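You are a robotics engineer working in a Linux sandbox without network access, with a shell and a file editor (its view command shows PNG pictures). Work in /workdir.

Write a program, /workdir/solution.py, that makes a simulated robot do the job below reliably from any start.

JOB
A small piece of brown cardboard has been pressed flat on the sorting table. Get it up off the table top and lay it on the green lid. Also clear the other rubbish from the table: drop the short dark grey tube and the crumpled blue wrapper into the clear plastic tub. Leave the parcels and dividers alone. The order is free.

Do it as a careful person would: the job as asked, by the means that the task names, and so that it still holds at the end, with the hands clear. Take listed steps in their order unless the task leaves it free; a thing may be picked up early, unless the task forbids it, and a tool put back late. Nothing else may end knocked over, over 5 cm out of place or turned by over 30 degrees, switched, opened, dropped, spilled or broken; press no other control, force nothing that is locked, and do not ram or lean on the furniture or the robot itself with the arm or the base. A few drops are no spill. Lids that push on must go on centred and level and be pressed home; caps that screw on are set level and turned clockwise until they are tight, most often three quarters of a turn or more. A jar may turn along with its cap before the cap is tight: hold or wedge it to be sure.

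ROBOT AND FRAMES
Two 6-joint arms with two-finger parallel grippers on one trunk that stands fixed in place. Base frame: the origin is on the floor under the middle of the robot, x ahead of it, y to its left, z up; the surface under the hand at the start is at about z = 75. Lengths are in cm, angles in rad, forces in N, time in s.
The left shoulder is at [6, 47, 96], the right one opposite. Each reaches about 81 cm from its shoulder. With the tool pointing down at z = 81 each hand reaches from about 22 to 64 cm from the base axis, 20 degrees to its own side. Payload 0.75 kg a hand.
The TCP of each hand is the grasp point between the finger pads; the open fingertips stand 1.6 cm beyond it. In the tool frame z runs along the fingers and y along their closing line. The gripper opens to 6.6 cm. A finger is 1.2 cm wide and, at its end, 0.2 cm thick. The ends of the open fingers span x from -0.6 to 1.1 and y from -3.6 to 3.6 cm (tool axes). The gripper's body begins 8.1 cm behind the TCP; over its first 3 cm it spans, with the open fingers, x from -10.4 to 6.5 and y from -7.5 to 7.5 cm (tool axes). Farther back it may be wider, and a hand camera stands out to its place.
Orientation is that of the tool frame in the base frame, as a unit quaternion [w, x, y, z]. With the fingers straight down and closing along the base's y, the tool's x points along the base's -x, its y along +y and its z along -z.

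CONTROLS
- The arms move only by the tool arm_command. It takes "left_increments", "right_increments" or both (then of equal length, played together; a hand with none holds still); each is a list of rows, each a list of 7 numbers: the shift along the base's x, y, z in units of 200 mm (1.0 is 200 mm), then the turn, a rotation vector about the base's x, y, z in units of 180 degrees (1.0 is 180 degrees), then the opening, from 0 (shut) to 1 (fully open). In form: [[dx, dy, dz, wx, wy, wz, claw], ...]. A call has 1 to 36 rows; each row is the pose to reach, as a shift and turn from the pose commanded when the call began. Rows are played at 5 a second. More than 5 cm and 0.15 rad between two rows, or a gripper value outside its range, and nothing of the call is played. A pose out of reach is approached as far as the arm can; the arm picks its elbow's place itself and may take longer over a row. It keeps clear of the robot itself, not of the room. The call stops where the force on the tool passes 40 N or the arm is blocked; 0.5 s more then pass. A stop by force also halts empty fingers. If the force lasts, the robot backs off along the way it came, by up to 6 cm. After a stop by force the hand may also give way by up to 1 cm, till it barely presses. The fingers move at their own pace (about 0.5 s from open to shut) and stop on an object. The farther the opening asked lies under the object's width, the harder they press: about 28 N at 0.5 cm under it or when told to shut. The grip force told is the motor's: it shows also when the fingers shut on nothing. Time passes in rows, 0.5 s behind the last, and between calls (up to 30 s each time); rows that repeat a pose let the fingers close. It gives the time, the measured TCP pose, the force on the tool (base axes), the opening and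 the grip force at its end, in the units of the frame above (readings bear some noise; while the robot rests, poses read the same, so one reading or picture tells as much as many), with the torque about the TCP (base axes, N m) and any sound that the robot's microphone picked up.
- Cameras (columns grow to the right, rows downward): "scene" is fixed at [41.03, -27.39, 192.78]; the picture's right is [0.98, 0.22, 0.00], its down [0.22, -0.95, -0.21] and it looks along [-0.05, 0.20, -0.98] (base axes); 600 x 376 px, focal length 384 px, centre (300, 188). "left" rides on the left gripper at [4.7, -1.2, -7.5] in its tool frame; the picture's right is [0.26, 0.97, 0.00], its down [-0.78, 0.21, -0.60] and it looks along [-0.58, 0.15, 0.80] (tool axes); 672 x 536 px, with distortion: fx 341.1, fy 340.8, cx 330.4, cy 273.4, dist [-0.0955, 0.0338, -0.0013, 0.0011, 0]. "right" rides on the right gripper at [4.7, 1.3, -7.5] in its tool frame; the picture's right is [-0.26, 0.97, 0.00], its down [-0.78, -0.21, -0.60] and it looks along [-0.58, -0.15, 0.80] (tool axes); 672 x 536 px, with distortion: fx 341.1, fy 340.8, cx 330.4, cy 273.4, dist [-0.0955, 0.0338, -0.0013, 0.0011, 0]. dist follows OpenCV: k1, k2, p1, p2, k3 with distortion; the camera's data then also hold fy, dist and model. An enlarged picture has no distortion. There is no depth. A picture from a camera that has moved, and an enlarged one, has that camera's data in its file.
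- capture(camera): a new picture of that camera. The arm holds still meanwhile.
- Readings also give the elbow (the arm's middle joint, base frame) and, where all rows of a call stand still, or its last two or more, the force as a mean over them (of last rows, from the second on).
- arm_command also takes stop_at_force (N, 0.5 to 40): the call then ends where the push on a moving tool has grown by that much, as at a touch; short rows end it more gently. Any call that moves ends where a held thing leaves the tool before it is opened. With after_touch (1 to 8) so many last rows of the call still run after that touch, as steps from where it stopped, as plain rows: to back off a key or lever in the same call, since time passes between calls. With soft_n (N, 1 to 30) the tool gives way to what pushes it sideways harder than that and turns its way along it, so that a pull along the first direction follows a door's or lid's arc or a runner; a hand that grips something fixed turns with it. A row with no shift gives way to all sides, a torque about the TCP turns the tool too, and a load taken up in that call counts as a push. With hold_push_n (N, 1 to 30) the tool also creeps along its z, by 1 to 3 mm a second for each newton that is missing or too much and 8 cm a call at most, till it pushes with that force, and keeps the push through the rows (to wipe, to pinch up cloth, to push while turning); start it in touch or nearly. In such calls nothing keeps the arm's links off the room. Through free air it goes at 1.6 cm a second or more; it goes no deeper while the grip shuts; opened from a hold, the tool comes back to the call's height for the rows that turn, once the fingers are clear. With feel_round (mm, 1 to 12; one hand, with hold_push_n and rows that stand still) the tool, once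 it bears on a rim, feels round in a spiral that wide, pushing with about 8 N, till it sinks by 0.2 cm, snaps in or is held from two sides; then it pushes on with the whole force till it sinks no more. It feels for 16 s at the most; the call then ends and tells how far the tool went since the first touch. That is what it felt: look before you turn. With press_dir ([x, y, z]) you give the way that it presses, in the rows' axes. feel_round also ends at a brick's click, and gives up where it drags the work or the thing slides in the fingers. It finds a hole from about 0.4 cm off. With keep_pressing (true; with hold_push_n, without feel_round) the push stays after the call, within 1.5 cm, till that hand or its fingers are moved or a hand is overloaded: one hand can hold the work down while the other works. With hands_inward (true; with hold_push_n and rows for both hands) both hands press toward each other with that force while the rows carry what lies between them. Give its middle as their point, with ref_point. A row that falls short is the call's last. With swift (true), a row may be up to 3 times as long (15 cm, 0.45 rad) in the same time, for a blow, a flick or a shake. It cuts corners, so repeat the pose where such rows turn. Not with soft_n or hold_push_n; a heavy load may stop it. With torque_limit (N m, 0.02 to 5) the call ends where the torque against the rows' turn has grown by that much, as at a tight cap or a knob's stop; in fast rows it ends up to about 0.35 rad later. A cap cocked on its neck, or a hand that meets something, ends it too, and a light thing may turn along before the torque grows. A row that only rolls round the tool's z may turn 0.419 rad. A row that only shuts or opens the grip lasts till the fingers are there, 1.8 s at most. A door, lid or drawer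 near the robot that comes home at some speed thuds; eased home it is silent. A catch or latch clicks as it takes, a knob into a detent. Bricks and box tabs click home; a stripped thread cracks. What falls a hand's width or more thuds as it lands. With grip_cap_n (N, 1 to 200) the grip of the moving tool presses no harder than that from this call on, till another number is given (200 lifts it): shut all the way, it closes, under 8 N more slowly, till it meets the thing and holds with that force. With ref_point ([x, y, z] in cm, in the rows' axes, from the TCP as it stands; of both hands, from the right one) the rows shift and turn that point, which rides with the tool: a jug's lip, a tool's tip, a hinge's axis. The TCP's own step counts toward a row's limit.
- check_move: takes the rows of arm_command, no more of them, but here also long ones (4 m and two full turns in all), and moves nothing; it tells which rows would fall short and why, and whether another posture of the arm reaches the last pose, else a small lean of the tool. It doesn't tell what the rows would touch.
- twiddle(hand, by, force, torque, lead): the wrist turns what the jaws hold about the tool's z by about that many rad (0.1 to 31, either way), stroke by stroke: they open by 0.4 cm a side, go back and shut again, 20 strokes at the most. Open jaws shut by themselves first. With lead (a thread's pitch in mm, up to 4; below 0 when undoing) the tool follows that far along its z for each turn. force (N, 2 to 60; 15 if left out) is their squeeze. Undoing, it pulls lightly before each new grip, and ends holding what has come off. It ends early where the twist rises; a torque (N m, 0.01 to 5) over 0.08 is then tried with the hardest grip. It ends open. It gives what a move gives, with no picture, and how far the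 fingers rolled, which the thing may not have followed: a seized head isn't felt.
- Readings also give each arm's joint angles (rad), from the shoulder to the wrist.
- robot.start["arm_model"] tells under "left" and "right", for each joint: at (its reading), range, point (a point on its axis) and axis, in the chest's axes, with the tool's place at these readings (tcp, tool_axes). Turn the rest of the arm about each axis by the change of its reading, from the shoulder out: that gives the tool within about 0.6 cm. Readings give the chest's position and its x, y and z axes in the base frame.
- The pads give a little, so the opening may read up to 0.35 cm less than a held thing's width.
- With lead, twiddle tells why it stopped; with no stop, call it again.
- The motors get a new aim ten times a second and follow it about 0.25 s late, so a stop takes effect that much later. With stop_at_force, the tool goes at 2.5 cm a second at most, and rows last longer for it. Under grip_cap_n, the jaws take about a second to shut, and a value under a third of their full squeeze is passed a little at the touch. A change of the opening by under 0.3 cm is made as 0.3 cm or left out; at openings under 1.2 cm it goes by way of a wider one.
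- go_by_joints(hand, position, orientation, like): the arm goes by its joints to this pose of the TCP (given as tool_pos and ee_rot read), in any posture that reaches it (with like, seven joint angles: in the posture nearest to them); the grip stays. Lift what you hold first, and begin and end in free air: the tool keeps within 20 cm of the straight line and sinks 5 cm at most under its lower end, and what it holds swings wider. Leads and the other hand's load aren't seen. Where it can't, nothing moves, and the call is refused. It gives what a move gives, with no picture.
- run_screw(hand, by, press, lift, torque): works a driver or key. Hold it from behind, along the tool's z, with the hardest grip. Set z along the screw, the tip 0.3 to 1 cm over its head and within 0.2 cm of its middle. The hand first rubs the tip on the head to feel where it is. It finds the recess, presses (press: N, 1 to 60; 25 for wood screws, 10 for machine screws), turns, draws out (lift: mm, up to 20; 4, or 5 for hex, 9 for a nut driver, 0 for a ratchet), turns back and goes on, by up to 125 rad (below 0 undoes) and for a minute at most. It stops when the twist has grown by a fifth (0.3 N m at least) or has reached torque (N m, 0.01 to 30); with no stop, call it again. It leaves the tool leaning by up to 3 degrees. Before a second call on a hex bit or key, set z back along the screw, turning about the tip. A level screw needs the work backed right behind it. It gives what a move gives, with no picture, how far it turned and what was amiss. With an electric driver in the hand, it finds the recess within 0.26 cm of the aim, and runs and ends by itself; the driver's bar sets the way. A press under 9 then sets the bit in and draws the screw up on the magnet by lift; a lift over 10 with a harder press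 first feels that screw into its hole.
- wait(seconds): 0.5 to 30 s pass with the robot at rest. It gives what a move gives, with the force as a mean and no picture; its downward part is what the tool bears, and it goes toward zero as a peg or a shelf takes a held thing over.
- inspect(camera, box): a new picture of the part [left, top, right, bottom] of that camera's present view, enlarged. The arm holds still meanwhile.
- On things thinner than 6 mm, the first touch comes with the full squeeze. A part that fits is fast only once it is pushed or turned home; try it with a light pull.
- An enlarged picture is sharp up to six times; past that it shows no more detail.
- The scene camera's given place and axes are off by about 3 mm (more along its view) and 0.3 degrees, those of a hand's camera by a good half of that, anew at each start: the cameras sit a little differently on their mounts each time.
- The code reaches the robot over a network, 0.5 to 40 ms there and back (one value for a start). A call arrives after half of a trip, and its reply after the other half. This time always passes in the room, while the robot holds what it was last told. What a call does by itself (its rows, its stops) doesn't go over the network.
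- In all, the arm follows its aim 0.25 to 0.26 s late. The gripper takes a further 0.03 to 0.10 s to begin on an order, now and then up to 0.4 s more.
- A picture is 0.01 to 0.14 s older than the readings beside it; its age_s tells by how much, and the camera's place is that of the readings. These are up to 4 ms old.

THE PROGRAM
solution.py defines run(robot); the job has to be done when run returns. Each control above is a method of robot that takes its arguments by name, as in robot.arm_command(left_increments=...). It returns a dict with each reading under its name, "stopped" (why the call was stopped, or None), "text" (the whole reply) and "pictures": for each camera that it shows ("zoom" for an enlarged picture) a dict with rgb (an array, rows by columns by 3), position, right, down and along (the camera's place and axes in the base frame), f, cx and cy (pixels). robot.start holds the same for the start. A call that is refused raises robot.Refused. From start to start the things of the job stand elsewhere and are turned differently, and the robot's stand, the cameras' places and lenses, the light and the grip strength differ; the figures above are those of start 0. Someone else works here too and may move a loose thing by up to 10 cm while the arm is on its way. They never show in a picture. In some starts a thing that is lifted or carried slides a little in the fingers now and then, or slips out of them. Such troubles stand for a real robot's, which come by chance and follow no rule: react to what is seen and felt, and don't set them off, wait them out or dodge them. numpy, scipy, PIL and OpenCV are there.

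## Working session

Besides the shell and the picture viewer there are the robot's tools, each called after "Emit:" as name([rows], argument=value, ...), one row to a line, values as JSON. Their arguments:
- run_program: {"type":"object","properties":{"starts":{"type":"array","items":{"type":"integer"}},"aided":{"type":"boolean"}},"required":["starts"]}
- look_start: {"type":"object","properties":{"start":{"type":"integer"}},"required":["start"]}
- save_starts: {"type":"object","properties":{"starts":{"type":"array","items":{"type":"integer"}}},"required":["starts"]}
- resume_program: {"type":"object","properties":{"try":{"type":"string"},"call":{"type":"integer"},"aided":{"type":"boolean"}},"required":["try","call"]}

Start 0 reads:
clock: 0.0
left_tool_pos: [31.38, 16.52, 111.97]
left_ee_rot: [-0.004, 0.0, 1.0, 0.004]
left_contact_force: [-0.6, 0.4, -0.1]
left_torque: [0.04, -0.01, -0.01]
left_grip_width: 6.6
left_grasp_force: 0.1
left_joint angles: [0.876, 0.164, 0.0, 1.159, 0.0, 1.829, 0.876]
left_elbow: [12.89, 38.69, 124.59]
right_tool_pos: [26.45, -11.82, 108.33]
right_ee_rot: [-0.002, -0.001, 1.0, -0.004]
right_contact_force: [-0.1, 0.2, -0.4]
right_torque: [0.01, -0.01, 0.02]
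right_grip_width: 6.6
right_grasp_force: 0.1
right_joint angles: [1.044, 0.176, 0.0, 1.267, 0.0, 1.709, 1.042]
right_elbow: [11.62, -37.4, 124.52]
chest position: [0.01, 0.01, 95.99]
chest axes: [[1.0, 0.0, 0.0], [0.0, 1.0, 0.0], [0.0, 0.0, 1.0]]
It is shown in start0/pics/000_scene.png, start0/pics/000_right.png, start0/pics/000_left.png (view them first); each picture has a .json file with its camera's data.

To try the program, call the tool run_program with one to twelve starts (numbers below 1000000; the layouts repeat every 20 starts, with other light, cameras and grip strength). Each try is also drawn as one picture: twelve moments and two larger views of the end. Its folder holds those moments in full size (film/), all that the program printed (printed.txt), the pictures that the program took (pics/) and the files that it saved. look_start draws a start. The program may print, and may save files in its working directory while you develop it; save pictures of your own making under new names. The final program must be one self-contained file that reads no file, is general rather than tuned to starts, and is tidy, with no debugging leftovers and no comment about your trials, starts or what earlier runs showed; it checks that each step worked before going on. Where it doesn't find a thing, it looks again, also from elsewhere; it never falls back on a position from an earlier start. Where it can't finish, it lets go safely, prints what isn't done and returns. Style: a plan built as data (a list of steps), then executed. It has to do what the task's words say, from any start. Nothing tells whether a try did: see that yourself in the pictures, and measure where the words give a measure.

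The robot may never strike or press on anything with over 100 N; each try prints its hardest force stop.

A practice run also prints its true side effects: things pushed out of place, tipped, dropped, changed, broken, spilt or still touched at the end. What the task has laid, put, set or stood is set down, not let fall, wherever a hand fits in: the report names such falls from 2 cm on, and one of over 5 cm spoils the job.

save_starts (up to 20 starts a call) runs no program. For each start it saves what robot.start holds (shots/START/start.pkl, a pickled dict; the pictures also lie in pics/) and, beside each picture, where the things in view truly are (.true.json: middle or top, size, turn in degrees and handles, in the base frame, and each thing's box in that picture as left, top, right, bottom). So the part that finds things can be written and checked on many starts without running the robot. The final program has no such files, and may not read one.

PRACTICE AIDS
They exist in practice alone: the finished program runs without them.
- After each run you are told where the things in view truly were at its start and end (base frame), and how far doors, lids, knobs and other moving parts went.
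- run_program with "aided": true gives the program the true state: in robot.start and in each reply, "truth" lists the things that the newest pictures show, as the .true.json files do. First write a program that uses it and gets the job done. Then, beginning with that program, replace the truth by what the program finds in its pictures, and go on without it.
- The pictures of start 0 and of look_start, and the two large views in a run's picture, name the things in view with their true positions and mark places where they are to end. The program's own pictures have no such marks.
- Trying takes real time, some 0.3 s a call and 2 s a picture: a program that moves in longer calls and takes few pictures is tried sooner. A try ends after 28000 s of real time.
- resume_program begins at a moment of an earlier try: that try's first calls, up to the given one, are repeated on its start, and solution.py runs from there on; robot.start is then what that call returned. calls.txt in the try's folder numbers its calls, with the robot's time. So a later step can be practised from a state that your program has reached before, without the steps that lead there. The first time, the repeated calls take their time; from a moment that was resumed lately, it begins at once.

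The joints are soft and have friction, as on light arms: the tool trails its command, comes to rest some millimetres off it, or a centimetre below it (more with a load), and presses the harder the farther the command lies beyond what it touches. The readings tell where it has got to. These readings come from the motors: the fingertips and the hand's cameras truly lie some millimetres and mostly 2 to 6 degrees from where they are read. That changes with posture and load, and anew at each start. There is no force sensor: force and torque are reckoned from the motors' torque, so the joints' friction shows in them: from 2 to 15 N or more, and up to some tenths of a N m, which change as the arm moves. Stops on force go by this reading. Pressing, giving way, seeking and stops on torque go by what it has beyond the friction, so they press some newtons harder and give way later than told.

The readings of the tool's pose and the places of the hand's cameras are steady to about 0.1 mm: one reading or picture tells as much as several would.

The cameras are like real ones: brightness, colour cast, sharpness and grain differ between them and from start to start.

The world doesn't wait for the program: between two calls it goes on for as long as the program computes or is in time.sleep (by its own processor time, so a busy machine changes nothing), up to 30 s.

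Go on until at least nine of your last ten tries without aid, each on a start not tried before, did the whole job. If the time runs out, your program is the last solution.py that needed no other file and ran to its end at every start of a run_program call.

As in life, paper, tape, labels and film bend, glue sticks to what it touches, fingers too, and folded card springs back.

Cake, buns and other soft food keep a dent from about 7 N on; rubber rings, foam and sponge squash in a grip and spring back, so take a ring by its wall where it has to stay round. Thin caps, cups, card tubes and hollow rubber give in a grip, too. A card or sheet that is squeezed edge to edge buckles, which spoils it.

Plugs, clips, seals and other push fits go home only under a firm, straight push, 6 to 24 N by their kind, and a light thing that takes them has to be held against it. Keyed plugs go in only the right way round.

```bash
cd /workdir; ls -laR . | head -50; cat start0/pics/*.json; nproc; python3 -c "import cv2, numpy, scipy; print(cv2.__version__, numpy.__version__, scipy.__version__)"
```

```text
.:
total 16
drwxr-xr-x  4 agent agent 4096 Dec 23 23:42 .
drwxr-xr-x 22 root  root  4096 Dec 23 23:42 ..
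drwxr-xr-x  2 agent agent 4096 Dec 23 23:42 pics
drwxr-xr-x  3 agent agent 4096 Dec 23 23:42 start0

./pics:
total 8
drwxr-xr-x 2 agent agent 4096 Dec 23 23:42 .
drwxr-xr-x 4 agent agent 4096 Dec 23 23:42 ..

./start0:
total 12
drwxr-xr-x 3 agent agent 4096 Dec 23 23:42 .
drwxr-xr-x 4 agent agent 4096 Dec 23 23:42 ..
drwxr-xr-x 2 agent agent 4096 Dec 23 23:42 pics

./start0/pics:
total 1180
drwxr-xr-x 2 agent agent   4096 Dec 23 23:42 .
drwxr-xr-x 3 agent agent   4096 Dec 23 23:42 ..
-rw-r--r-- 1 agent agent    274 Jan  1  1970 000_left.json
-rw-r--r-- 1 agent agent 527016 Jan  1  1970 000_left.png
-rw-r--r-- 1 agent agent    278 Jan  1  1970 000_right.json
-rw-r--r-- 1 agent agent 385497 Jan  1  1970 000_right.png
-rw-r--r-- 1 agent agent    196 Jan  1  1970 000_scene.json
-rw-r--r-- 1 agent agent 269006 Jan  1  1970 000_scene.png
{"position": [26.63, 15.17, 119.45], "right": [-0.2565, 0.9665, 0.009], "down": [0.7791, 0.2012, 0.5938], "along": [0.5721, 0.1592, -0.8046], "f": 341.1, "cx": 330.4, "cy": 273.4, "fy": 340.8, "dist": [-0.0955, 0.0338, -0.0013, 0.0011, 0], "model": "radial", "age_s": 0.036}{"position": [21.86, -10.49, 115.94], "right": [0.2549, 0.9669, -0.0108], "down": [0.7782, -0.1985, 0.5958], "along": [0.5739, -0.1603, -0.8031], "f": 341.1, "cx": 330.4, "cy": 273.4, "fy": 340.8, "dist": [-0.0955, 0.0338, -0.0013, 0.0011, 0], "model": "radial", "age_s": 0.041}{"position": [41.03, -27.39, 192.78], "right": [0.9752, 0.2211, 0.0], "down": [0.2162, -0.9536, -0.2094], "along": [-0.0463, 0.2042, -0.9778], "f": 383.9, "cx": 300.0, "cy": 188.0, "age_s": 0.068}2
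4.12.0 2.3.5 1.16.1
```

View /workdir/start0/pics/000_scene.png

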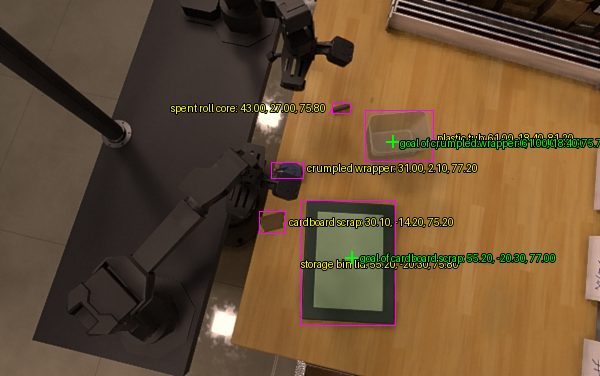

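View /workdir/start0/pics/000_right.png

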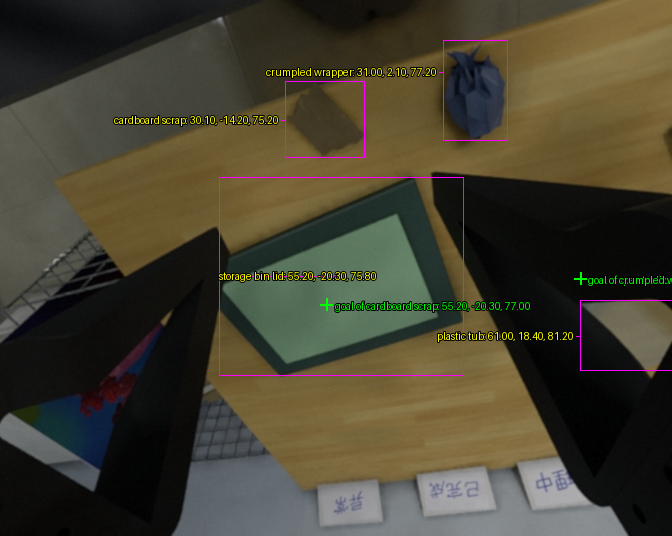

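View /workdir/start0/pics/000_left.png

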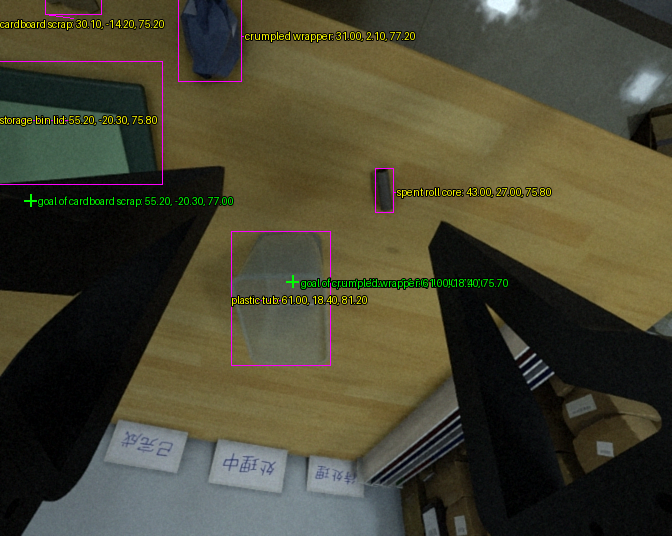

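Emit:
save_starts(starts=[0,1,2,3,4,5,6,7,8,9,10,11,12,13,14,15,16,17,18,19])

```text
shots/0: start.pkl, pics/000_scene.true.json, pics/000_right.true.json, pics/000_left.true.json
shots/1: start.pkl, pics/000_scene.true.json, pics/000_right.true.json, pics/000_left.true.json
shots/2: start.pkl, pics/000_scene.true.json, pics/000_right.true.json, pics/000_left.true.json
shots/3: start.pkl, pics/000_scene.true.json, pics/000_right.true.json, pics/000_left.true.json
shots/4: start.pkl, pics/000_scene.true.json, pics/000_right.true.json, pics/000_left.true.json
shots/5: start.pkl, pics/000_scene.true.json, pics/000_right.true.json, pics/000_left.true.json
shots/6: start.pkl, pics/000_scene.true.json, pics/000_right.true.json, pics/000_left.true.json
shots/7: start.pkl, pics/000_scene.true.json, pics/000_right.true.json, pics/000_left.true.json
shots/8: start.pkl, pics/000_scene.true.json, pics/000_right.true.json, pics/000_left.true.json
shots/9: start.pkl, pics/000_scene.true.json, pics/000_right.true.json, pics/000_left.true.json
shots/10: start.pkl, pics/000_scene.true.json, pics/000_right.true.json, pics/000_left.true.json
shots/11: start.pkl, pics/000_scene.true.json, pics/000_right.true.json, pics/000_left.true.json
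shots/12: start.pkl, pics/000_scene.true.json, pics/000_right.true.json, pics/000_left.true.json
shots/13: start.pkl, pics/000_scene.true.json, pics/000_right.true.json, pics/000_left.true.json
shots/14: start.pkl, pics/000_scene.true.json, pics/000_right.true.json, pics/000_left.true.json
shots/15: start.pkl, pics/000_scene.true.json, pics/000_right.true.json, pics/000_left.true.json
shots/16: start.pkl, pics/000_scene.true.json, pics/000_right.true.json, pics/000_left.true.json
shots/17: start.pkl, pics/000_scene.true.json, pics/000_right.true.json, pics/000_left.true.json
shots/18: start.pkl, pics/000_scene.true.json, pics/000_right.true.json, pics/000_left.true.json
shots/19: start.pkl, pics/000_scene.true.json, pics/000_right.true.json, pics/000_left.true.json
```

```bash
cd /workdir; ls shots/0/pics; cat shots/0/pics/000_scene.true.json; echo; python3 -c "
import pickle
s=pickle.load(open('shots/0/start.pkl','rb'))
for k,v in s.items():
    if k!='pictures': print(k,':',v)
print({k:{a:(b if a!='rgb' else b.shape) for a,b in v.items()} for k,v in s['pictures'].items()})
"
```

```text
000_left.json
000_left.png
000_left.true.json
000_right.json
000_right.png
000_right.true.json
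000_scene.json
000_scene.png
000_scene.true.json
{"time_s": 0.0, "things": [{"name": "cardboard scrap", "centre": [30.1, -14.2, 75.2], "size": [8.0, 5.6, 0.4], "yaw": -157.0, "tilt": 0, "foot_top_z": [75.0, 75.4], "box": [259, 211, 285, 233]}, {"name": "storage bin lid", "centre": [55.2, -20.3, 75.8], "size": [27.2, 35.2, 1.7], "yaw": -170.0, "tilt": 0, "foot_top_z": [75.0, 76.7], "box": [301, 200, 395, 325]}, {"name": "spent roll core", "centre": [43.0, 27.0, 75.8], "size": [1.7, 1.7, 5.7], "yaw": -60.0, "tilt": 90, "foot_top_z": [75.0, 76.7], "box": [332, 103, 350, 113]}, {"name": "plastic tub", "centre": [61.0, 18.4, 81.2], "size": [11.5, 17.0, 12.5], "yaw": 109.0, "tilt": 0, "foot_top_z": [75.0, 87.5], "box": [365, 110, 433, 161]}, {"name": "crumpled wrapper", "centre": [31.0, 2.1, 77.2], "size": [10.0, 6.0, 4.5], "yaw": -169.0, "tilt": 0, "foot_top_z": [75.0, 79.5], "box": [271, 162, 303, 178]}]}
stopped : None
text : clock: 0.0
left_tool_pos: [31.38, 16.52, 111.97]
left_ee_rot: [-0.004, 0.0, 1.0, 0.004]
left_contact_force: [-0.6, 0.4, -0.1]
left_torque: [0.04, -0.01, -0.01]
left_grip_width: 6.6
left_grasp_force: 0.1
left_joint angles: [0.876, 0.164, 0.0, 1.159, 0.0, 1.829, 0.876]
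left_elbow: [12.89, 38.69, 124.59]
right_tool_pos: [26.45, -11.82, 108.33]
right_ee_rot: [-0.002, -0.001, 1.0, -0.004]
right_contact_force: [-0.1, 0.2, -0.4]
right_torque: [0.01, -0.01, 0.02]
right_grip_width: 6.6
right_grasp_force: 0.1
right_joint angles: [1.044, 0.176, 0.0, 1.267, 0.0, 1.709, 1.042]
right_elbow: [11.62, -37.4, 124.52]
chest position: [0.01, 0.01, 95.99]
chest axes: [[1.0, 0.0, 0.0], [0.0, 1.0, 0.0], [0.0, 0.0, 1.0]]
clock : 0.0
left_tool_pos : [31.38, 16.52, 111.97]
left_ee_rot : [-0.004, 0.0, 1.0, 0.004]
left_contact_force : [-0.6, 0.4, -0.1]
left_torque : [0.04, -0.01, -0.01]
left_grip_width : 6.6
left_grasp_force : 0.1
left_joint angles : [0.876, 0.164, 0.0, 1.159, 0.0, 1.829, 0.876]
left_elbow : [12.89, 38.69, 124.59]
right_tool_pos : [26.45, -11.82, 108.33]
right_ee_rot : [-0.002, -0.001, 1.0, -0.004]
right_contact_force : [-0.1, 0.2, -0.4]
right_torque : [0.01, -0.01, 0.02]
right_grip_width : 6.6
right_grasp_force : 0.1
right_joint angles : [1.044, 0.176, 0.0, 1.267, 0.0, 1.709, 1.042]
right_elbow : [11.62, -37.4, 124.52]
chest position : [0.01, 0.01, 95.99]
chest axes : [[1.0, 0.0, 0.0], [0.0, 1.0, 0.0], [0.0, 0.0, 1.0]]
arm_model : {'left': {'at': [0.8765, 0.16441, 0.00017, 1.1589, 0.0, 1.82945, 0.87598], 'range': [[-3.05433, 3.05433], [-1.81514, 1.22173], [0.0, 0.0], [0.03491, 3.10669], [-3.05433, 3.05433], [-1.8326, 2.19911], [-3.05433, 3.05433]], 'point': [[6.0, 47.0, -4.81], [6.0, 47.0, 0.0], [6.0, 47.0, 0.0], [12.9, 38.71, 28.62], [25.31, 23.81, 33.52], [31.51, 16.36, 35.97], [31.44, 16.45, 25.49]], 'axis': [[0.0, 0.0, -1.0], [0.7685, 0.6398, 0.0], [0.0, 0.0, 0.0], [0.7685, 0.6398, 0.0], [-0.6203, 0.7451, -0.2449], [0.7685, 0.6398, 0.0001], [0.0072, -0.0087, 0.9999]], 'slides': [False, False, False, False, False, False, False], 'tcp': [31.38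, 16.53, 15.99], 'tool_axes': [[-1.0, -0.0003, 0.0064], [-0.0002, 1.0, 0.0087], [-0.0064, 0.0087, -0.9999]]}, 'right': {'at': [1.04441, 0.1768, 0.0, 1.26641, -0.00052, 1.7092, 1.04266], 'range': [[-3.05433, 3.05433], [-1.81514, 1.22173], [0.0, 0.0], [0.03491, 3.10669], [-3.05433, 3.05433], [-1.8326, 2.19911], [-3.05433, 3.05433]], 'point': [[6.0, -47.0, -4.8], [6.0, -47.0, 0.0], [6.0, -47.0, 0.0], [11.59, -37.37, 28.49], [21.56, -20.22, 31.03], [26.54, -11.64, 32.3], [26.49, -11.74, 21.83]], 'axis': [[0.0, 0.0, 1.0], [-0.8647, 0.5024, 0.0], [0.0, 0.0, 0.0], [-0.8647, 0.5024, 0.0], [0.4983, 0.8576, 0.1273], [-0.8646, 0.5024, -0.0004], [-0.005, -0.0095, -0.9999]], 'slides': [False, False, False, False, False, False, False], 'tcp': [26.45, -11.83, 12.33], 'tool_axes': [[-1.0, -0.001, 0.0042], [-0.001, 1.0, -0.0095], [-0.0042, -0.0095, -0.9999]]}}
{'scene': {'position': array([ 41.03, -27.39, 192.78]), 'right': array([0.9752, 0.2211, 0.    ]), 'down': array([ 0.2162, -0.9536, -0.2094]), 'along': array([-0.0463,  0.2042, -0.9778]), 'f': 383.9, 'cx': 300.0, 'cy': 188.0, 'age_s': 0.068, 'rgb': (376, 600, 3)}, 'right': {'position': array([ 21.86, -10.49, 115.94]), 'right': array([ 0.2549,  0.9669, -0.0108]), 'down': array([ 0.7782, -0.1985,  0.5958]), 'along': array([ 0.5739, -0.1603, -0.8031]), 'f': 341.1, 'cx': 330.4, 'cy': 273.4, 'fy': 340.8, 'dist': array([-0.0955,  0.0338, -0.0013,  0.0011,  0.    ]), 'model': 'radial', 'age_s': 0.041, 'rgb': (536, 672, 3)}, 'left': {'position': array([ 26.63,  15.17, 119.45]), 'right': array([-0.2565,  0.9665,  0.009 ]), 'down': array([0.7791, 0.2012, 0.5938]), 'along': array([ 0.5721,  0.1592, -0.8046]), 'f': 341.1, 'cx': 330.4, 'cy': 273.4, 'fy': 340.8, 'dist': array([-0.0955,  0.0338, -0.0013,  0.0011,  0.    ]), 'model': 'radial', 'age_s':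 0.036, 'rgb': (536, 672, 3)}}
```

```bash
cd /workdir; mkdir -p v; python3 -c "
import pickle,numpy as np
from PIL import Image
for part in range(2):
  for cam in ['scene']:
    ims=[pickle.load(open(f'shots/{i}/start.pkl','rb'))['pictures'][cam]['rgb'] for i in range(part*10,part*10+10)]
    ims+= [ims[0]*0]*2
    im=np.vstack([np.hstack(ims[r*3:r*3+3]) for r in range(4)])
    Image.fromarray(im).save(f'v/m_{cam}_{part}.png')
"
```

```text
(no output)
```

View /workdir/v/m_scene_0.png

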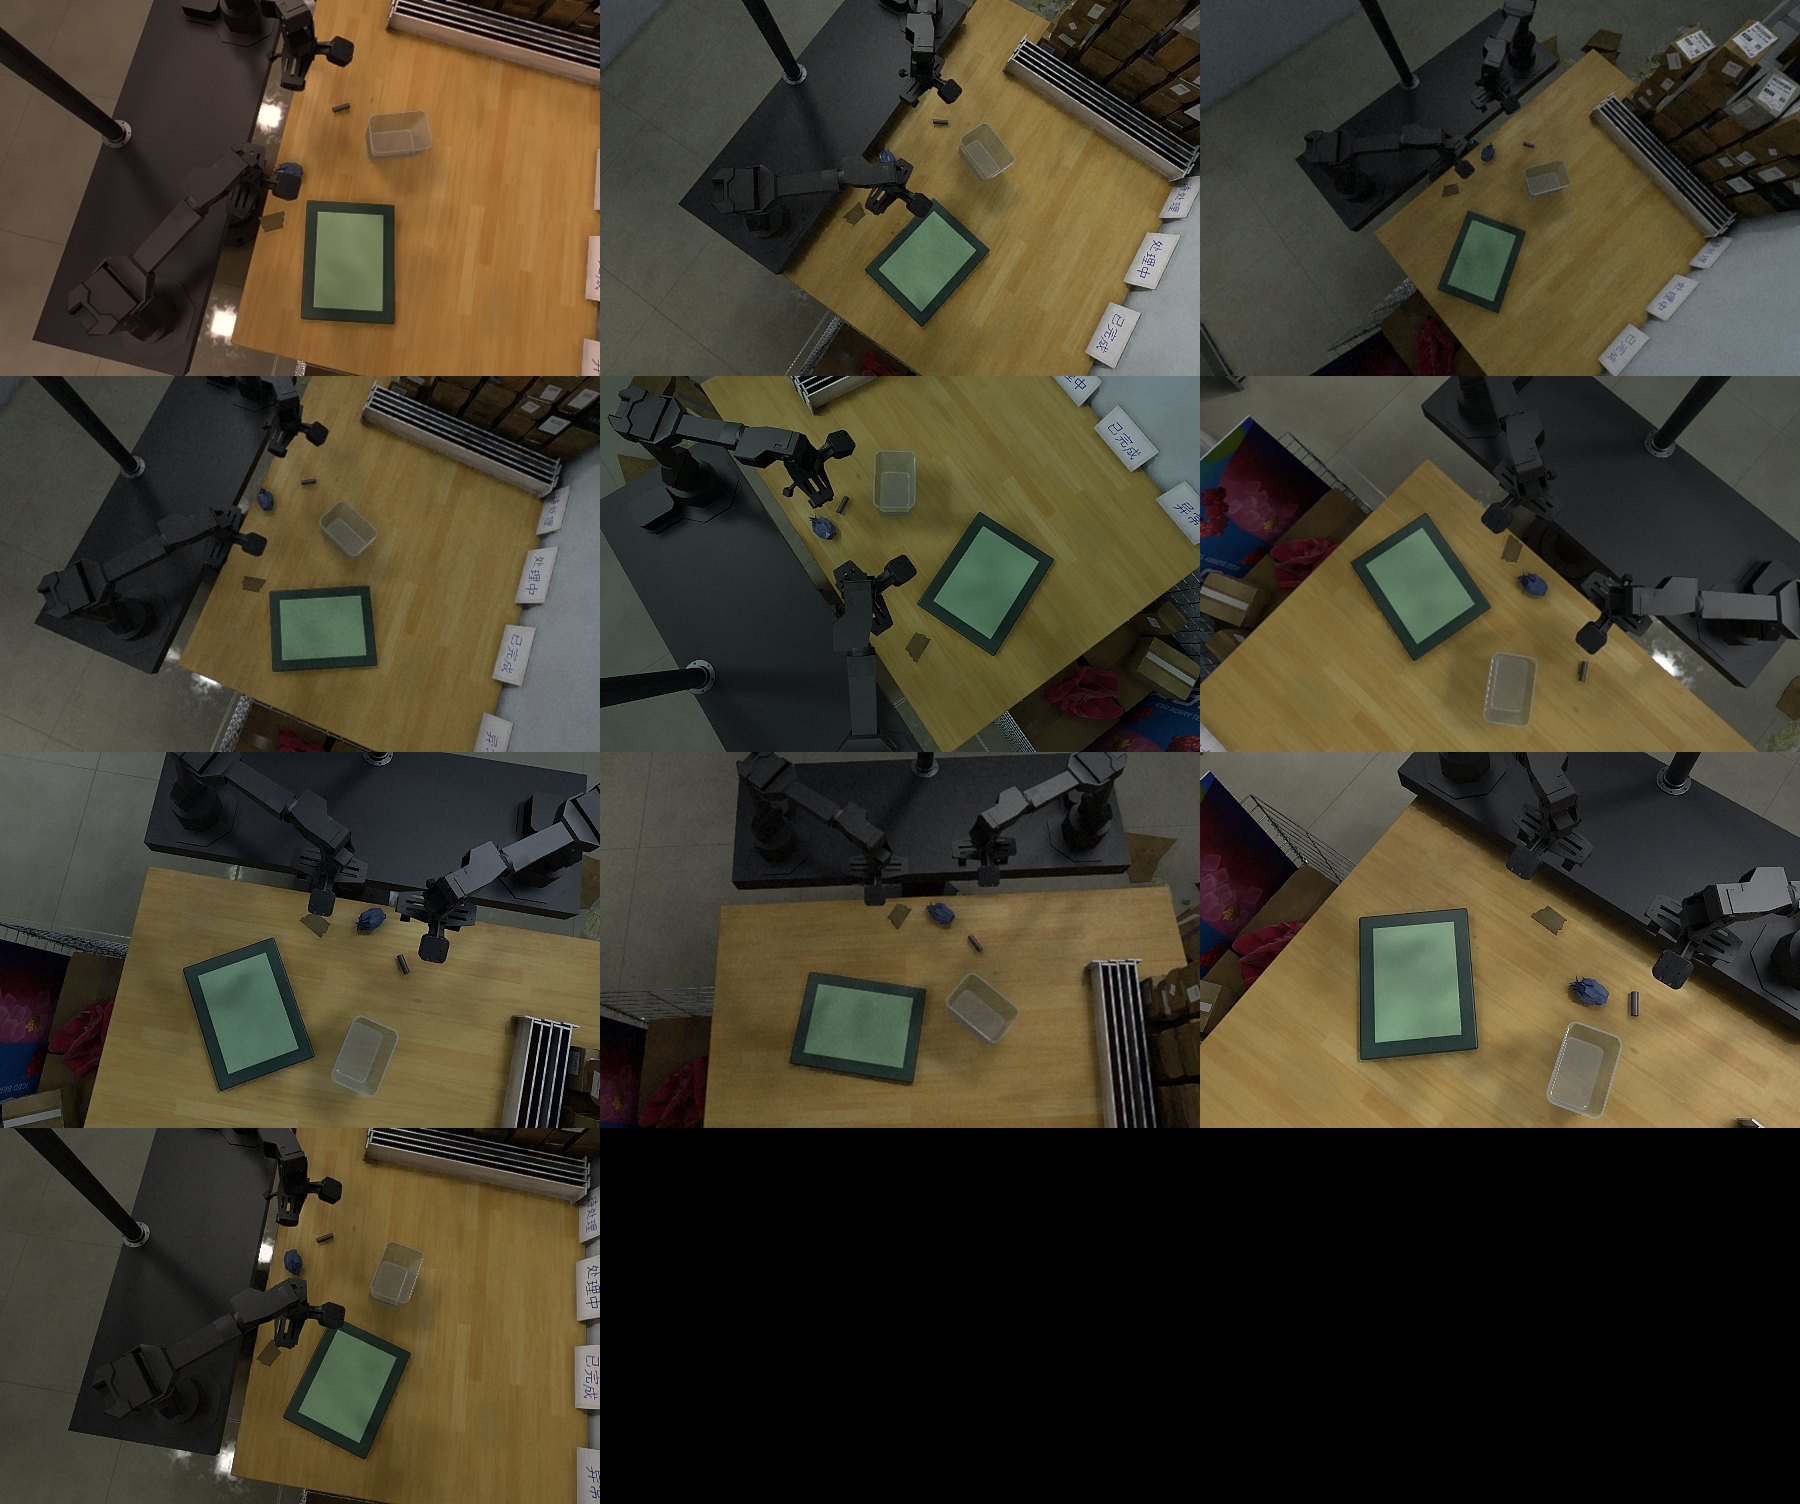

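View /workdir/v/m_scene_1.png

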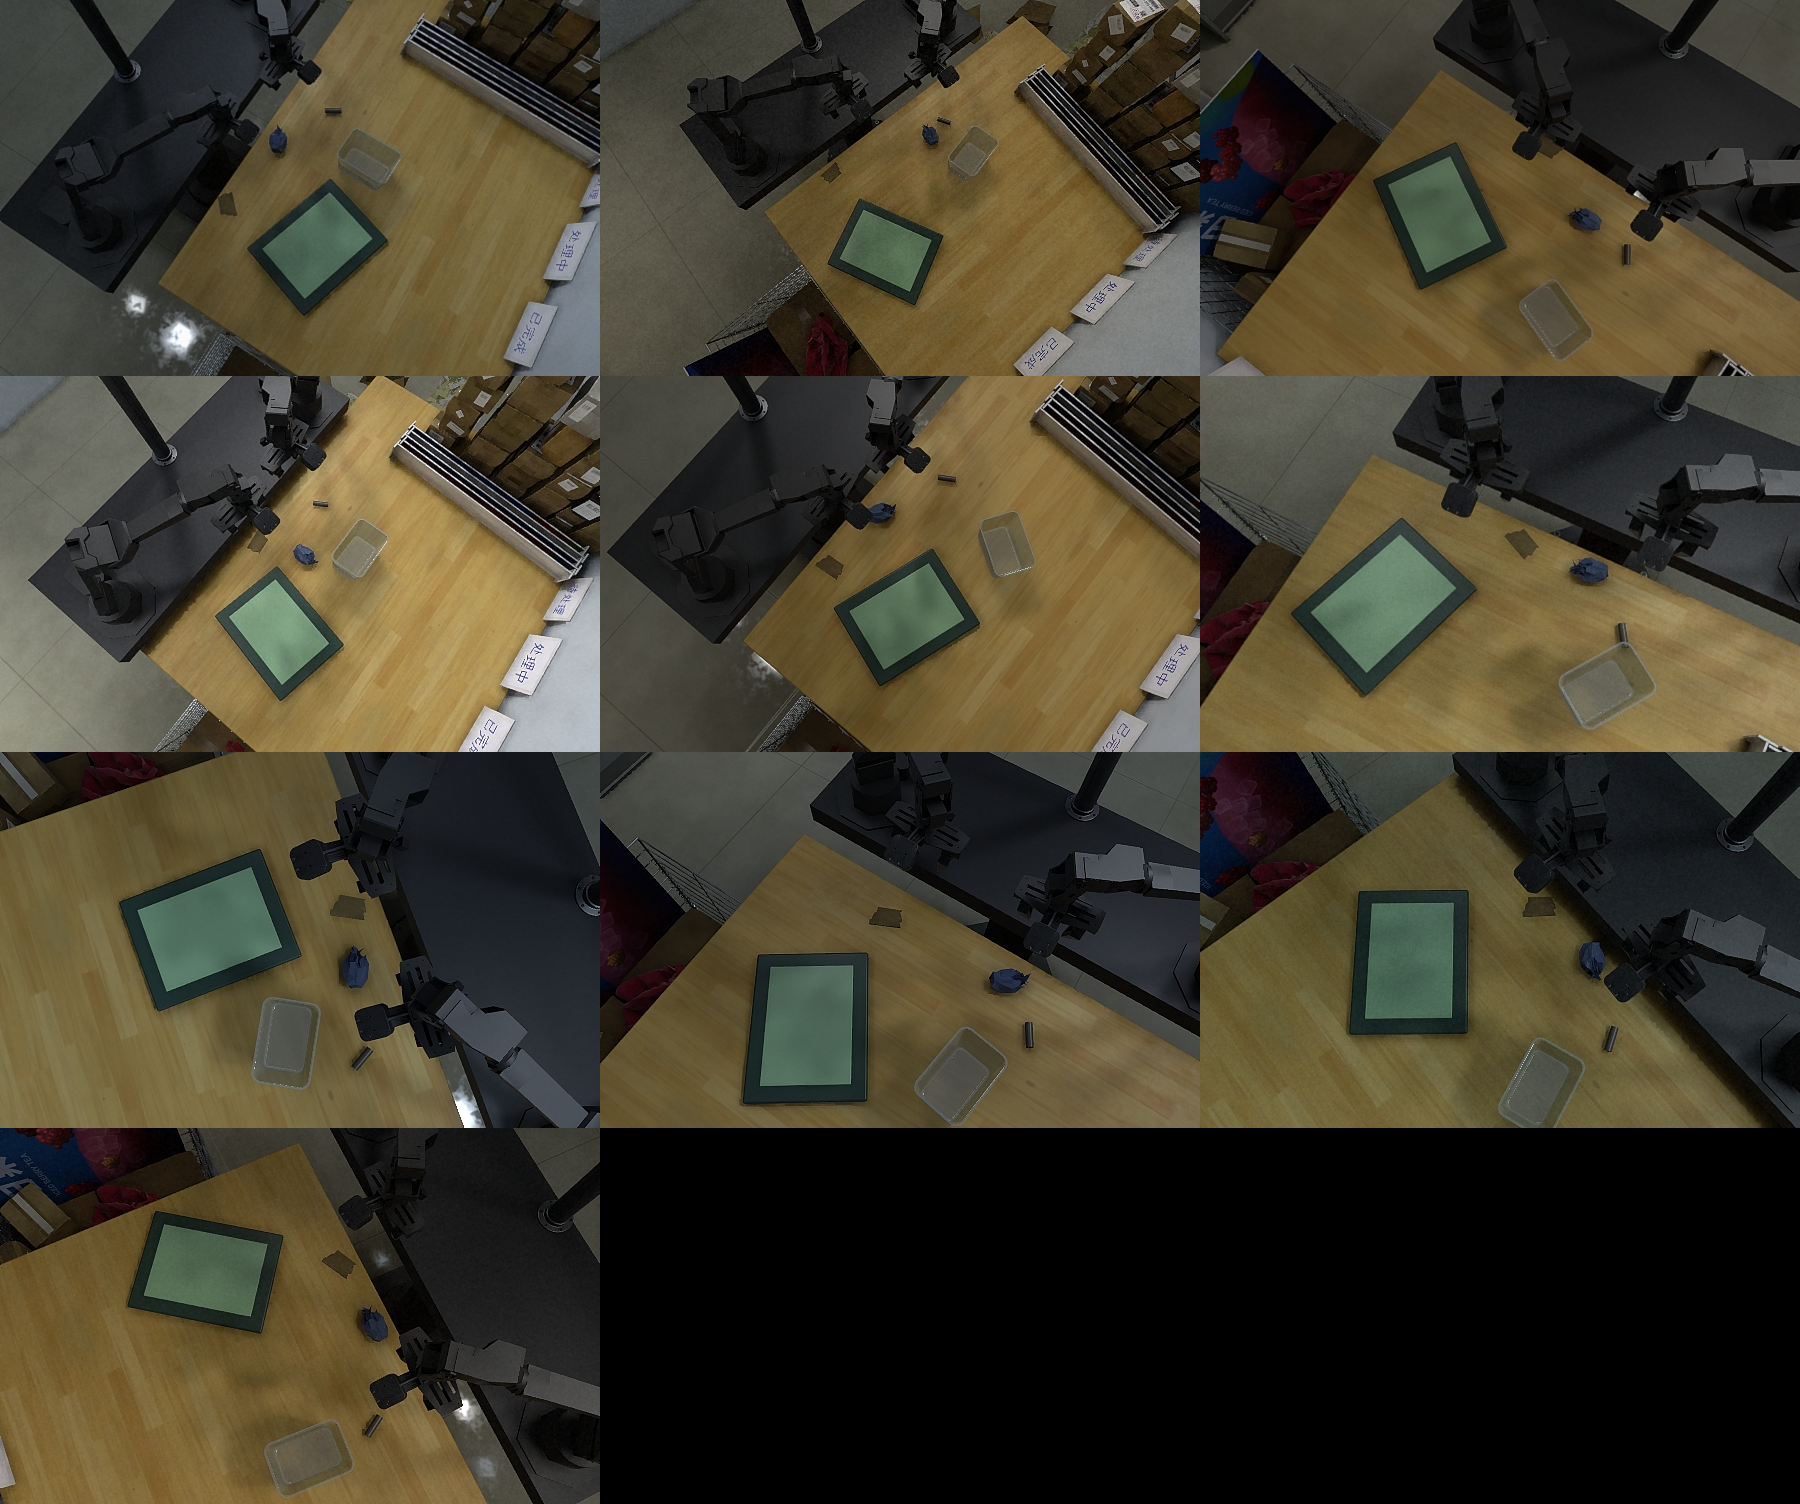

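```bash
cd /workdir; python3 -c "
import pickle,json,numpy as np
T={}
for i in range(20):
    d={}
    for c in ['scene','left','right']:
        for t in json.load(open(f'shots/{i}/pics/000_{c}.true.json'))['things']:
            d.setdefault(t['name'],dict(t,cams=''))['cams']+=c[0]
    T[i]=d
names=sorted({n for d in T.values() for n in d})
for n in names:
    print(n)
    for i in range(20):
        t=T[i].get(n)
        if t: print(' ',i,t['centre'],t['size'],t['yaw'],t['tilt'],t['foot_top_z'],t['cams'])
for i in range(20):
    s=pickle.load(open(f'shots/{i}/start.pkl','rb'))
    p=s['pictures']['scene']
    print(i,s['left_tool_pos'],s['right_tool_pos'],s['chest position'],p['position'],p['along'],p['f'],s['pictures']['left']['f'])
"
```

```text
cardboard scrap
  0 [30.1, -14.2, 75.2] [8.0, 5.6, 0.4] -157.0 0 [75.0, 75.4] slr
  1 [26.2, -29.9, 75.2] [8.0, 5.6, 0.4] -108.0 0 [75.0, 75.4] slr
  2 [29.8, -19.0, 75.2] [8.0, 5.6, 0.4] 55.0 0 [75.0, 75.4] slr
  3 [34.1, -21.4, 75.2] [8.0, 5.6, 0.4] -173.0 0 [75.0, 75.4] slr
  4 [32.6, -26.6, 75.2] [8.0, 5.6, 0.4] 18.0 0 [75.0, 75.4] slr
  5 [30.5, -11.6, 75.2] [8.0, 5.6, 0.4] 18.0 0 [75.0, 75.4] slr
  6 [30.5, -9.1, 75.2] [8.0, 5.6, 0.4] 54.0 0 [75.0, 75.4] slr
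  7 [27.5, -10.6, 75.2] [8.0, 5.6, 0.4] 140.0 0 [75.0, 75.4] slr
  8 [26.4, -6.2, 75.2] [8.0, 5.6, 0.4] 81.0 0 [75.0, 75.4] slr
  9 [26.6, -29.3, 75.2] [8.0, 5.6, 0.4] -123.0 0 [75.0, 75.4] slr
  10 [30.7, -19.2, 75.2] [8.0, 5.6, 0.4] 130.0 0 [75.0, 75.4] slr
  11 [26.0, -26.8, 75.2] [8.0, 5.6, 0.4] -90.0 0 [75.0, 75.4] slr
  12 [24.0, -14.1, 75.2] [8.0, 5.6, 0.4] -90.0 0 [75.0, 75.4] slr
  13 [24.0, -3.4, 75.2] [8.0, 5.6, 0.4] -87.0 0 [75.0, 75.4] slr
  14 [27.7, -22.2, 75.2] [8.0, 5.6, 0.4] 0.0 0 [75.0, 75.4] slr
  15 [27.1, -19.0, 75.2] [8.0, 5.6, 0.4] 58.0 0 [75.0, 75.4] slr
  16 [28.9, -16.2, 75.2] [8.0, 5.6, 0.4] 146.0 0 [75.0, 75.4] slr
  17 [30.7, -27.2, 75.2] [8.0, 5.6, 0.4] 110.0 0 [75.0, 75.4] slr
  18 [24.6, -17.7, 75.2] [8.0, 5.6, 0.4] 137.0 0 [75.0, 75.4] slr
  19 [32.0, -13.8, 75.2] [8.0, 5.6, 0.4] 112.0 0 [75.0, 75.4] slr
crumpled wrapper
  0 [31.0, 2.1, 77.2] [10.0, 6.0, 4.5] -169.0 0 [75.0, 79.5] slr
  1 [24.1, -6.5, 77.2] [10.0, 6.0, 4.5] 149.0 0 [75.0, 79.5] slr
  2 [28.0, 5.4, 77.2] [10.0, 6.0, 4.5] 111.0 0 [75.0, 79.5] slr
  3 [25.7, 9.4, 77.2] [10.0, 6.0, 4.5] 123.0 0 [75.0, 79.5] slr
  4 [28.9, 19.3, 77.2] [10.0, 6.0, 4.5] 100.0 0 [75.0, 79.5] slr
  5 [34.2, -0.3, 77.2] [10.0, 6.0, 4.5] -83.0 0 [75.0, 79.5] slr
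  6 [27.2, 5.7, 77.2] [10.0, 6.0, 4.5] -53.0 0 [75.0, 79.5] slr
  7 [27.8, 1.9, 77.2] [10.0, 6.0, 4.5] -127.0 0 [75.0, 79.5] slr
  8 [36.7, 11.4, 77.2] [10.0, 6.0, 4.5] -85.0 0 [75.0, 79.5] slr
  9 [29.2, 1.1, 77.2] [10.0, 6.0, 4.5] -70.0 0 [75.0, 79.5] slr
  10 [32.9, 8.0, 77.2] [10.0, 6.0, 4.5] 113.0 0 [75.0, 79.5] slr
  11 [38.7, 13.4, 77.2] [10.0, 6.0, 4.5] 165.0 0 [75.0, 79.5] slr
  12 [36.3, 6.7, 77.2] [10.0, 6.0, 4.5] -85.0 0 [75.0, 79.5] slr
  13 [40.9, 2.7, 77.2] [10.0, 6.0, 4.5] -5.0 0 [75.0, 79.5] slr
  14 [29.2, 0.6, 77.2] [10.0, 6.0, 4.5] 53.0 0 [75.0, 79.5] slr
  15 [26.9, -1.5, 77.2] [10.0, 6.0, 4.5] -74.0 0 [75.0, 79.5] slr
  16 [32.4, -2.8, 77.2] [10.0, 6.0, 4.5] -115.0 0 [75.0, 79.5] slr
  17 [29.0, 7.0, 77.2] [10.0, 6.0, 4.5] 125.0 0 [75.0, 79.5] slr
  18 [24.2, 0.9, 77.2] [10.0, 6.0, 4.5] 55.0 0 [75.0, 79.5] slr
  19 [31.6, 4.4, 77.2] [10.0, 6.0, 4.5] -92.0 0 [75.0, 79.5] slr
plastic tub
  0 [61.0, 18.4, 81.2] [11.5, 17.0, 12.5] 109.0 0 [75.0, 87.5] slr
  1 [53.1, 12.1, 81.2] [11.5, 17.0, 12.5] -112.0 0 [75.0, 87.5] slr
  2 [56.1, 13.4, 81.2] [11.5, 17.0, 12.5] 152.0 0 [75.0, 87.5] slr
  3 [58.0, 6.4, 81.2] [11.5, 17.0, 12.5] -113.0 0 [75.0, 87.5] slr
  4 [53.6, 16.0, 81.2] [11.5, 17.0, 12.5] 145.0 0 [75.0, 87.5] slr
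  5 [59.7, 13.9, 81.2] [11.5, 17.0, 12.5] 124.0 0 [75.0, 87.5] slr
  6 [63.9, 8.2, 81.2] [11.5, 17.0, 12.5] 76.0 0 [75.0, 87.5] slr
  7 [60.0, 10.4, 81.2] [11.5, 17.0, 12.5] 136.0 0 [75.0, 87.5] slr
  8 [54.2, 19.2, 81.2] [11.5, 17.0, 12.5] 105.0 0 [75.0, 87.5] slr
  9 [60.9, -0.6, 81.2] [11.5, 17.0, 12.5] -13.0 0 [75.0, 87.5] slr
  10 [62.2, 14.5, 81.2] [11.5, 17.0, 12.5] 88.0 0 [75.0, 87.5] slr
  11 [56.8, 17.5, 81.2] [11.5, 17.0, 12.5] 12.0 0 [75.0, 87.5] slr
  12 [64.3, 13.4, 81.2] [11.5, 17.0, 12.5] 160.0 0 [75.0, 87.5] slr
  13 [54.7, 13.0, 81.2] [11.5, 17.0, 12.5] 1.0 0 [75.0, 87.5] slr
  14 [65.0, 13.8, 81.2] [11.5, 17.0, 12.5] -124.0 0 [75.0, 87.5] slr
  15 [52.4, 11.5, 81.2] [11.5, 17.0, 12.5] -125.0 0 [75.0, 87.5] slr
  16 [52.2, 7.1, 81.2] [11.5, 17.0, 12.5] 152.0 0 [75.0, 87.5] slr
  17 [56.5, 8.4, 81.2] [11.5, 17.0, 12.5] -98.0 0 [75.0, 87.5] slr
  18 [52.8, 14.3, 81.2] [11.5, 17.0, 12.5] -69.0 0 [75.0, 87.5] slr
  19 [60.3, 26.6, 81.2] [11.5, 17.0, 12.5] -94.0 0 [75.0, 87.5] slr
spent roll core
  0 [43.0, 27.0, 75.8] [1.7, 1.7, 5.7] -60.0 90 [75.0, 76.7] slr
  1 [33.0, 17.0, 75.8] [1.7, 1.7, 5.7] -60.0 90 [75.0, 76.7] slr
  2 [38.0, 22.0, 75.8] [1.7, 1.7, 5.7] -60.0 90 [75.0, 76.7] slr
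  3 [38.0, 22.0, 75.8] [1.7, 1.7, 5.7] -60.0 90 [75.0, 76.7] slr
  4 [38.0, 22.0, 75.8] [1.7, 1.7, 5.7] -60.0 90 [75.0, 76.7] slr
  5 [43.0, 27.0, 75.8] [1.7, 1.7, 5.7] -60.0 90 [75.0, 76.7] slr
  6 [38.0, 17.0, 75.8] [1.7, 1.7, 5.7] -60.0 90 [75.0, 76.7] slr
  7 [38.0, 12.0, 75.8] [1.7, 1.7, 5.7] -60.0 90 [75.0, 76.7] slr
  8 [33.0, 22.0, 75.8] [1.7, 1.7, 5.7] -60.0 90 [75.0, 76.7] slr
  9 [38.0, 12.0, 75.8] [1.7, 1.7, 5.7] -60.0 90 [75.0, 76.7] slr
  10 [43.0, 27.0, 75.8] [1.7, 1.7, 5.7] -60.0 90 [75.0, 76.7] slr
  11 [38.0, 22.0, 75.8] [1.7, 1.7, 5.7] -60.0 90 [75.0, 76.7] slr
  12 [38.0, 22.0, 75.8] [1.7, 1.7, 5.7] -60.0 90 [75.0, 76.7] slr
  13 [33.0, 22.0, 75.8] [1.7, 1.7, 5.7] -60.0 90 [75.0, 76.7] slr
  14 [38.0, 22.0, 75.8] [1.7, 1.7, 5.7] -60.0 90 [75.0, 76.7] slr
  15 [38.0, 12.0, 75.8] [1.7, 1.7, 5.7] -60.0 90 [75.0, 76.7] slr
  16 [38.0, 17.0, 75.8] [1.7, 1.7, 5.7] -60.0 90 [75.0, 76.7] slr
  17 [38.0, 17.0, 75.8] [1.7, 1.7, 5.7] -60.0 90 [75.0, 76.7] slr
  18 [33.0, 17.0, 75.8] [1.7, 1.7, 5.7] -60.0 90 [75.0, 76.7] slr
  19 [43.0, 27.0, 75.8] [1.7, 1.7, 5.7] -60.0 90 [75.0, 76.7] slr
storage bin lid
  0 [55.2, -20.3, 75.8] [27.2, 35.2, 1.7] -170.0 0 [75.0, 76.7] slr
  1 [56.4, -29.0, 75.8] [27.2, 35.2, 1.7] -10.0 0 [75.0, 76.7] slr
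  2 [62.1, -28.5, 75.8] [27.2, 35.2, 1.7] -153.0 0 [75.0, 76.7] slr
  3 [62.2, -26.3, 75.8] [27.2, 35.2, 1.7] -65.0 0 [75.0, 76.7] slr
  4 [60.6, -22.7, 75.8] [27.2, 35.2, 1.7] -69.0 0 [75.0, 76.7] slr
  5 [56.6, -24.5, 75.8] [27.2, 35.2, 1.7] 167.0 0 [75.0, 76.7] slr
  6 [58.5, -23.7, 75.8] [27.2, 35.2, 1.7] -61.0 0 [75.0, 76.7] slr
  7 [61.3, -23.4, 75.8] [27.2, 35.2, 1.7] -11.0 0 [75.0, 76.7] slr
  8 [58.2, -23.9, 75.8] [27.2, 35.2, 1.7] 130.0 0 [75.0, 76.7] slr
  9 [52.0, -34.7, 75.8] [27.2, 35.2, 1.7] -17.0 0 [75.0, 76.7] slr
  10 [62.1, -15.2, 75.8] [27.2, 35.2, 1.7] -18.0 0 [75.0, 76.7] slr
  11 [62.8, -29.2, 75.8] [27.2, 35.2, 1.7] 116.0 0 [75.0, 76.7] slr
  12 [58.8, -28.9, 75.8] [27.2, 35.2, 1.7] -29.0 0 [75.0, 76.7] slr
  13 [49.3, -23.1, 75.8] [27.2, 35.2, 1.7] -102.0 0 [75.0, 76.7] slr
  14 [55.1, -19.4, 75.8] [27.2, 35.2, 1.7] -20.0 0 [75.0, 76.7] slr
  15 [55.4, -41.7, 75.8] [27.2, 35.2, 1.7] -108.0 0 [75.0, 76.7] slr
  16 [61.0, -22.2, 75.8] [27.2, 35.2, 1.7] 92.0 0 [75.0, 76.7] slr
  17 [63.6, -26.8, 75.8] [27.2, 35.2, 1.7] -56.0 0 [75.0, 76.7] slr
  18 [57.1, -27.0, 75.8] [27.2, 35.2, 1.7] -39.0 0 [75.0, 76.7] slr
  19 [64.4, -26.5, 75.8] [27.2, 35.2, 1.7] 54.0 0 [75.0, 76.7] slr
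0 [31.38, 16.52, 111.97] [26.45, -11.82, 108.33] [0.01, 0.01, 95.99] [ 41.03 -27.39 192.78] [-0.0463  0.2042 -0.9778] 383.9 341.1
1 [27.96, 7.78, 106.03] [36.11, -21.13, 106.19] [0.0, -0.01, 96.0] [ 49.52 -35.44 194.64] [-0.1224  0.1853 -0.975 ] 332.5 341.1
2 [27.28, 9.98, 110.43] [32.38, -14.35, 106.12] [0.0, 0.02, 95.99] [ 67.63 -23.59 197.68] [-0.1894  0.1735 -0.9665] 279.0 341.1
3 [32.06, 14.99, 106.06] [30.56, -17.99, 108.22] [0.01, -0.0, 96.0] [ 57.05 -34.99 197.42] [-0.0838  0.2094 -0.9742] 351.8 341.1
4 [31.48, 16.24, 109.83] [26.53, -11.7, 110.48] [-0.01, -0.0, 96.01] [ 28.09 -22.89 196.56] [ 0.1099  0.1596 -0.981 ] 406.6 341.1
5 [31.75, 15.68, 106.18] [26.55, -11.74, 110.47] [0.01, -0.0, 96.0] [ 51.18   3.11 196.14] [-0.1273 -0.1157 -0.9851] 411.3 341.1
6 [32.5, 14.09, 106.04] [27.41, -9.37, 106.08] [0.03, 0.0, 96.0] [ 57.59  -9.23 196.15] [-0.1751 -0.0297 -0.9841] 429.3 341.1
7 [27.36, 9.64, 106.06] [31.51, -16.15, 106.17] [-0.01, 0.01, 95.99] [ 88.21 -12.57 222.86] [-0.3364  0.0149 -0.9416] 515.7 341.1
8 [30.37, 18.31, 109.8] [27.3, -9.72, 106.05] [0.01, 0.01, 95.98] [ 70.11   9.   194.59] [-0.2612 -0.1816 -0.948 ] 505.5 341.1
9 [28.82, 3.38, 105.91] [33.49, -25.04, 106.25] [0.0, -0.01, 96.01] [ 39.17 -43.53 194.07] [-0.037   0.2312 -0.9722] 378.7 341.1
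10 [32.37, 14.46, 106.14] [27.74, -8.56, 106.08] [-0.01, 0.01, 96.0] [ 71.71 -41.89 222.95] [-0.1576  0.2575 -0.9533] 477.7 341.1
11 [32.41, 14.39, 106.1] [26.35, -12.12, 109.37] [0.0, -0.01, 96.01] [ 72.45 -30.09 197.19] [-0.1968  0.166  -0.9663] 321.9 341.1
12 [32.37, 14.36, 106.09] [32.02, -15.06, 106.03] [-0.0, 0.02, 96.01] [ 64.47  -2.87 198.12] [-0.1785 -0.1245 -0.976 ] 429.2 341.1
13 [26.44, 12.04, 109.15] [28.08, -7.17, 109.42] [0.0, 0.0, 96.01] [ 59.85 -24.9  190.08] [-0.1599  0.206  -0.9654] 336.5 341.1
14 [27.9, 8.06, 106.01] [26.42, -11.94, 109.58] [0.0, -0.0, 95.99] [ 60.66 -29.07 226.45] [-0.1099  0.1367 -0.9845] 503.1 341.1
15 [27.9, 7.89, 105.97] [33.9, -24.51, 108.53] [-0.01, -0.0, 96.01] [ 74.97  -2.33 193.96] [-0.3178 -0.1586 -0.9348] 516.5 341.1
16 [28.23, 6.8, 106.02] [29.87, -19.05, 111.31] [-0.01, -0.01, 96.01] [ 45.19  -1.63 193.83] [-0.032  -0.0919 -0.9953] 516.5 341.1
17 [27.99, 7.37, 106.06] [29.71, -19.24, 108.7] [-0.01, 0.0, 96.0] [ 77.6    7.72 192.05] [-0.3361 -0.2213 -0.9155] 508.9 341.1
18 [27.11, 10.39, 108.36] [26.48, -11.86, 111.51] [-0.0, 0.0, 96.0] [ 59.21   8.52 196.13] [-0.1688 -0.2045 -0.9642] 516.5 341.1
19 [36.0, 21.39, 106.15] [27.22, -10.05, 106.1] [-0.0, -0.0, 96.01] [ 61.42  21.   198.55] [-0.0989 -0.212  -0.9722] 495.0 341.1
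```

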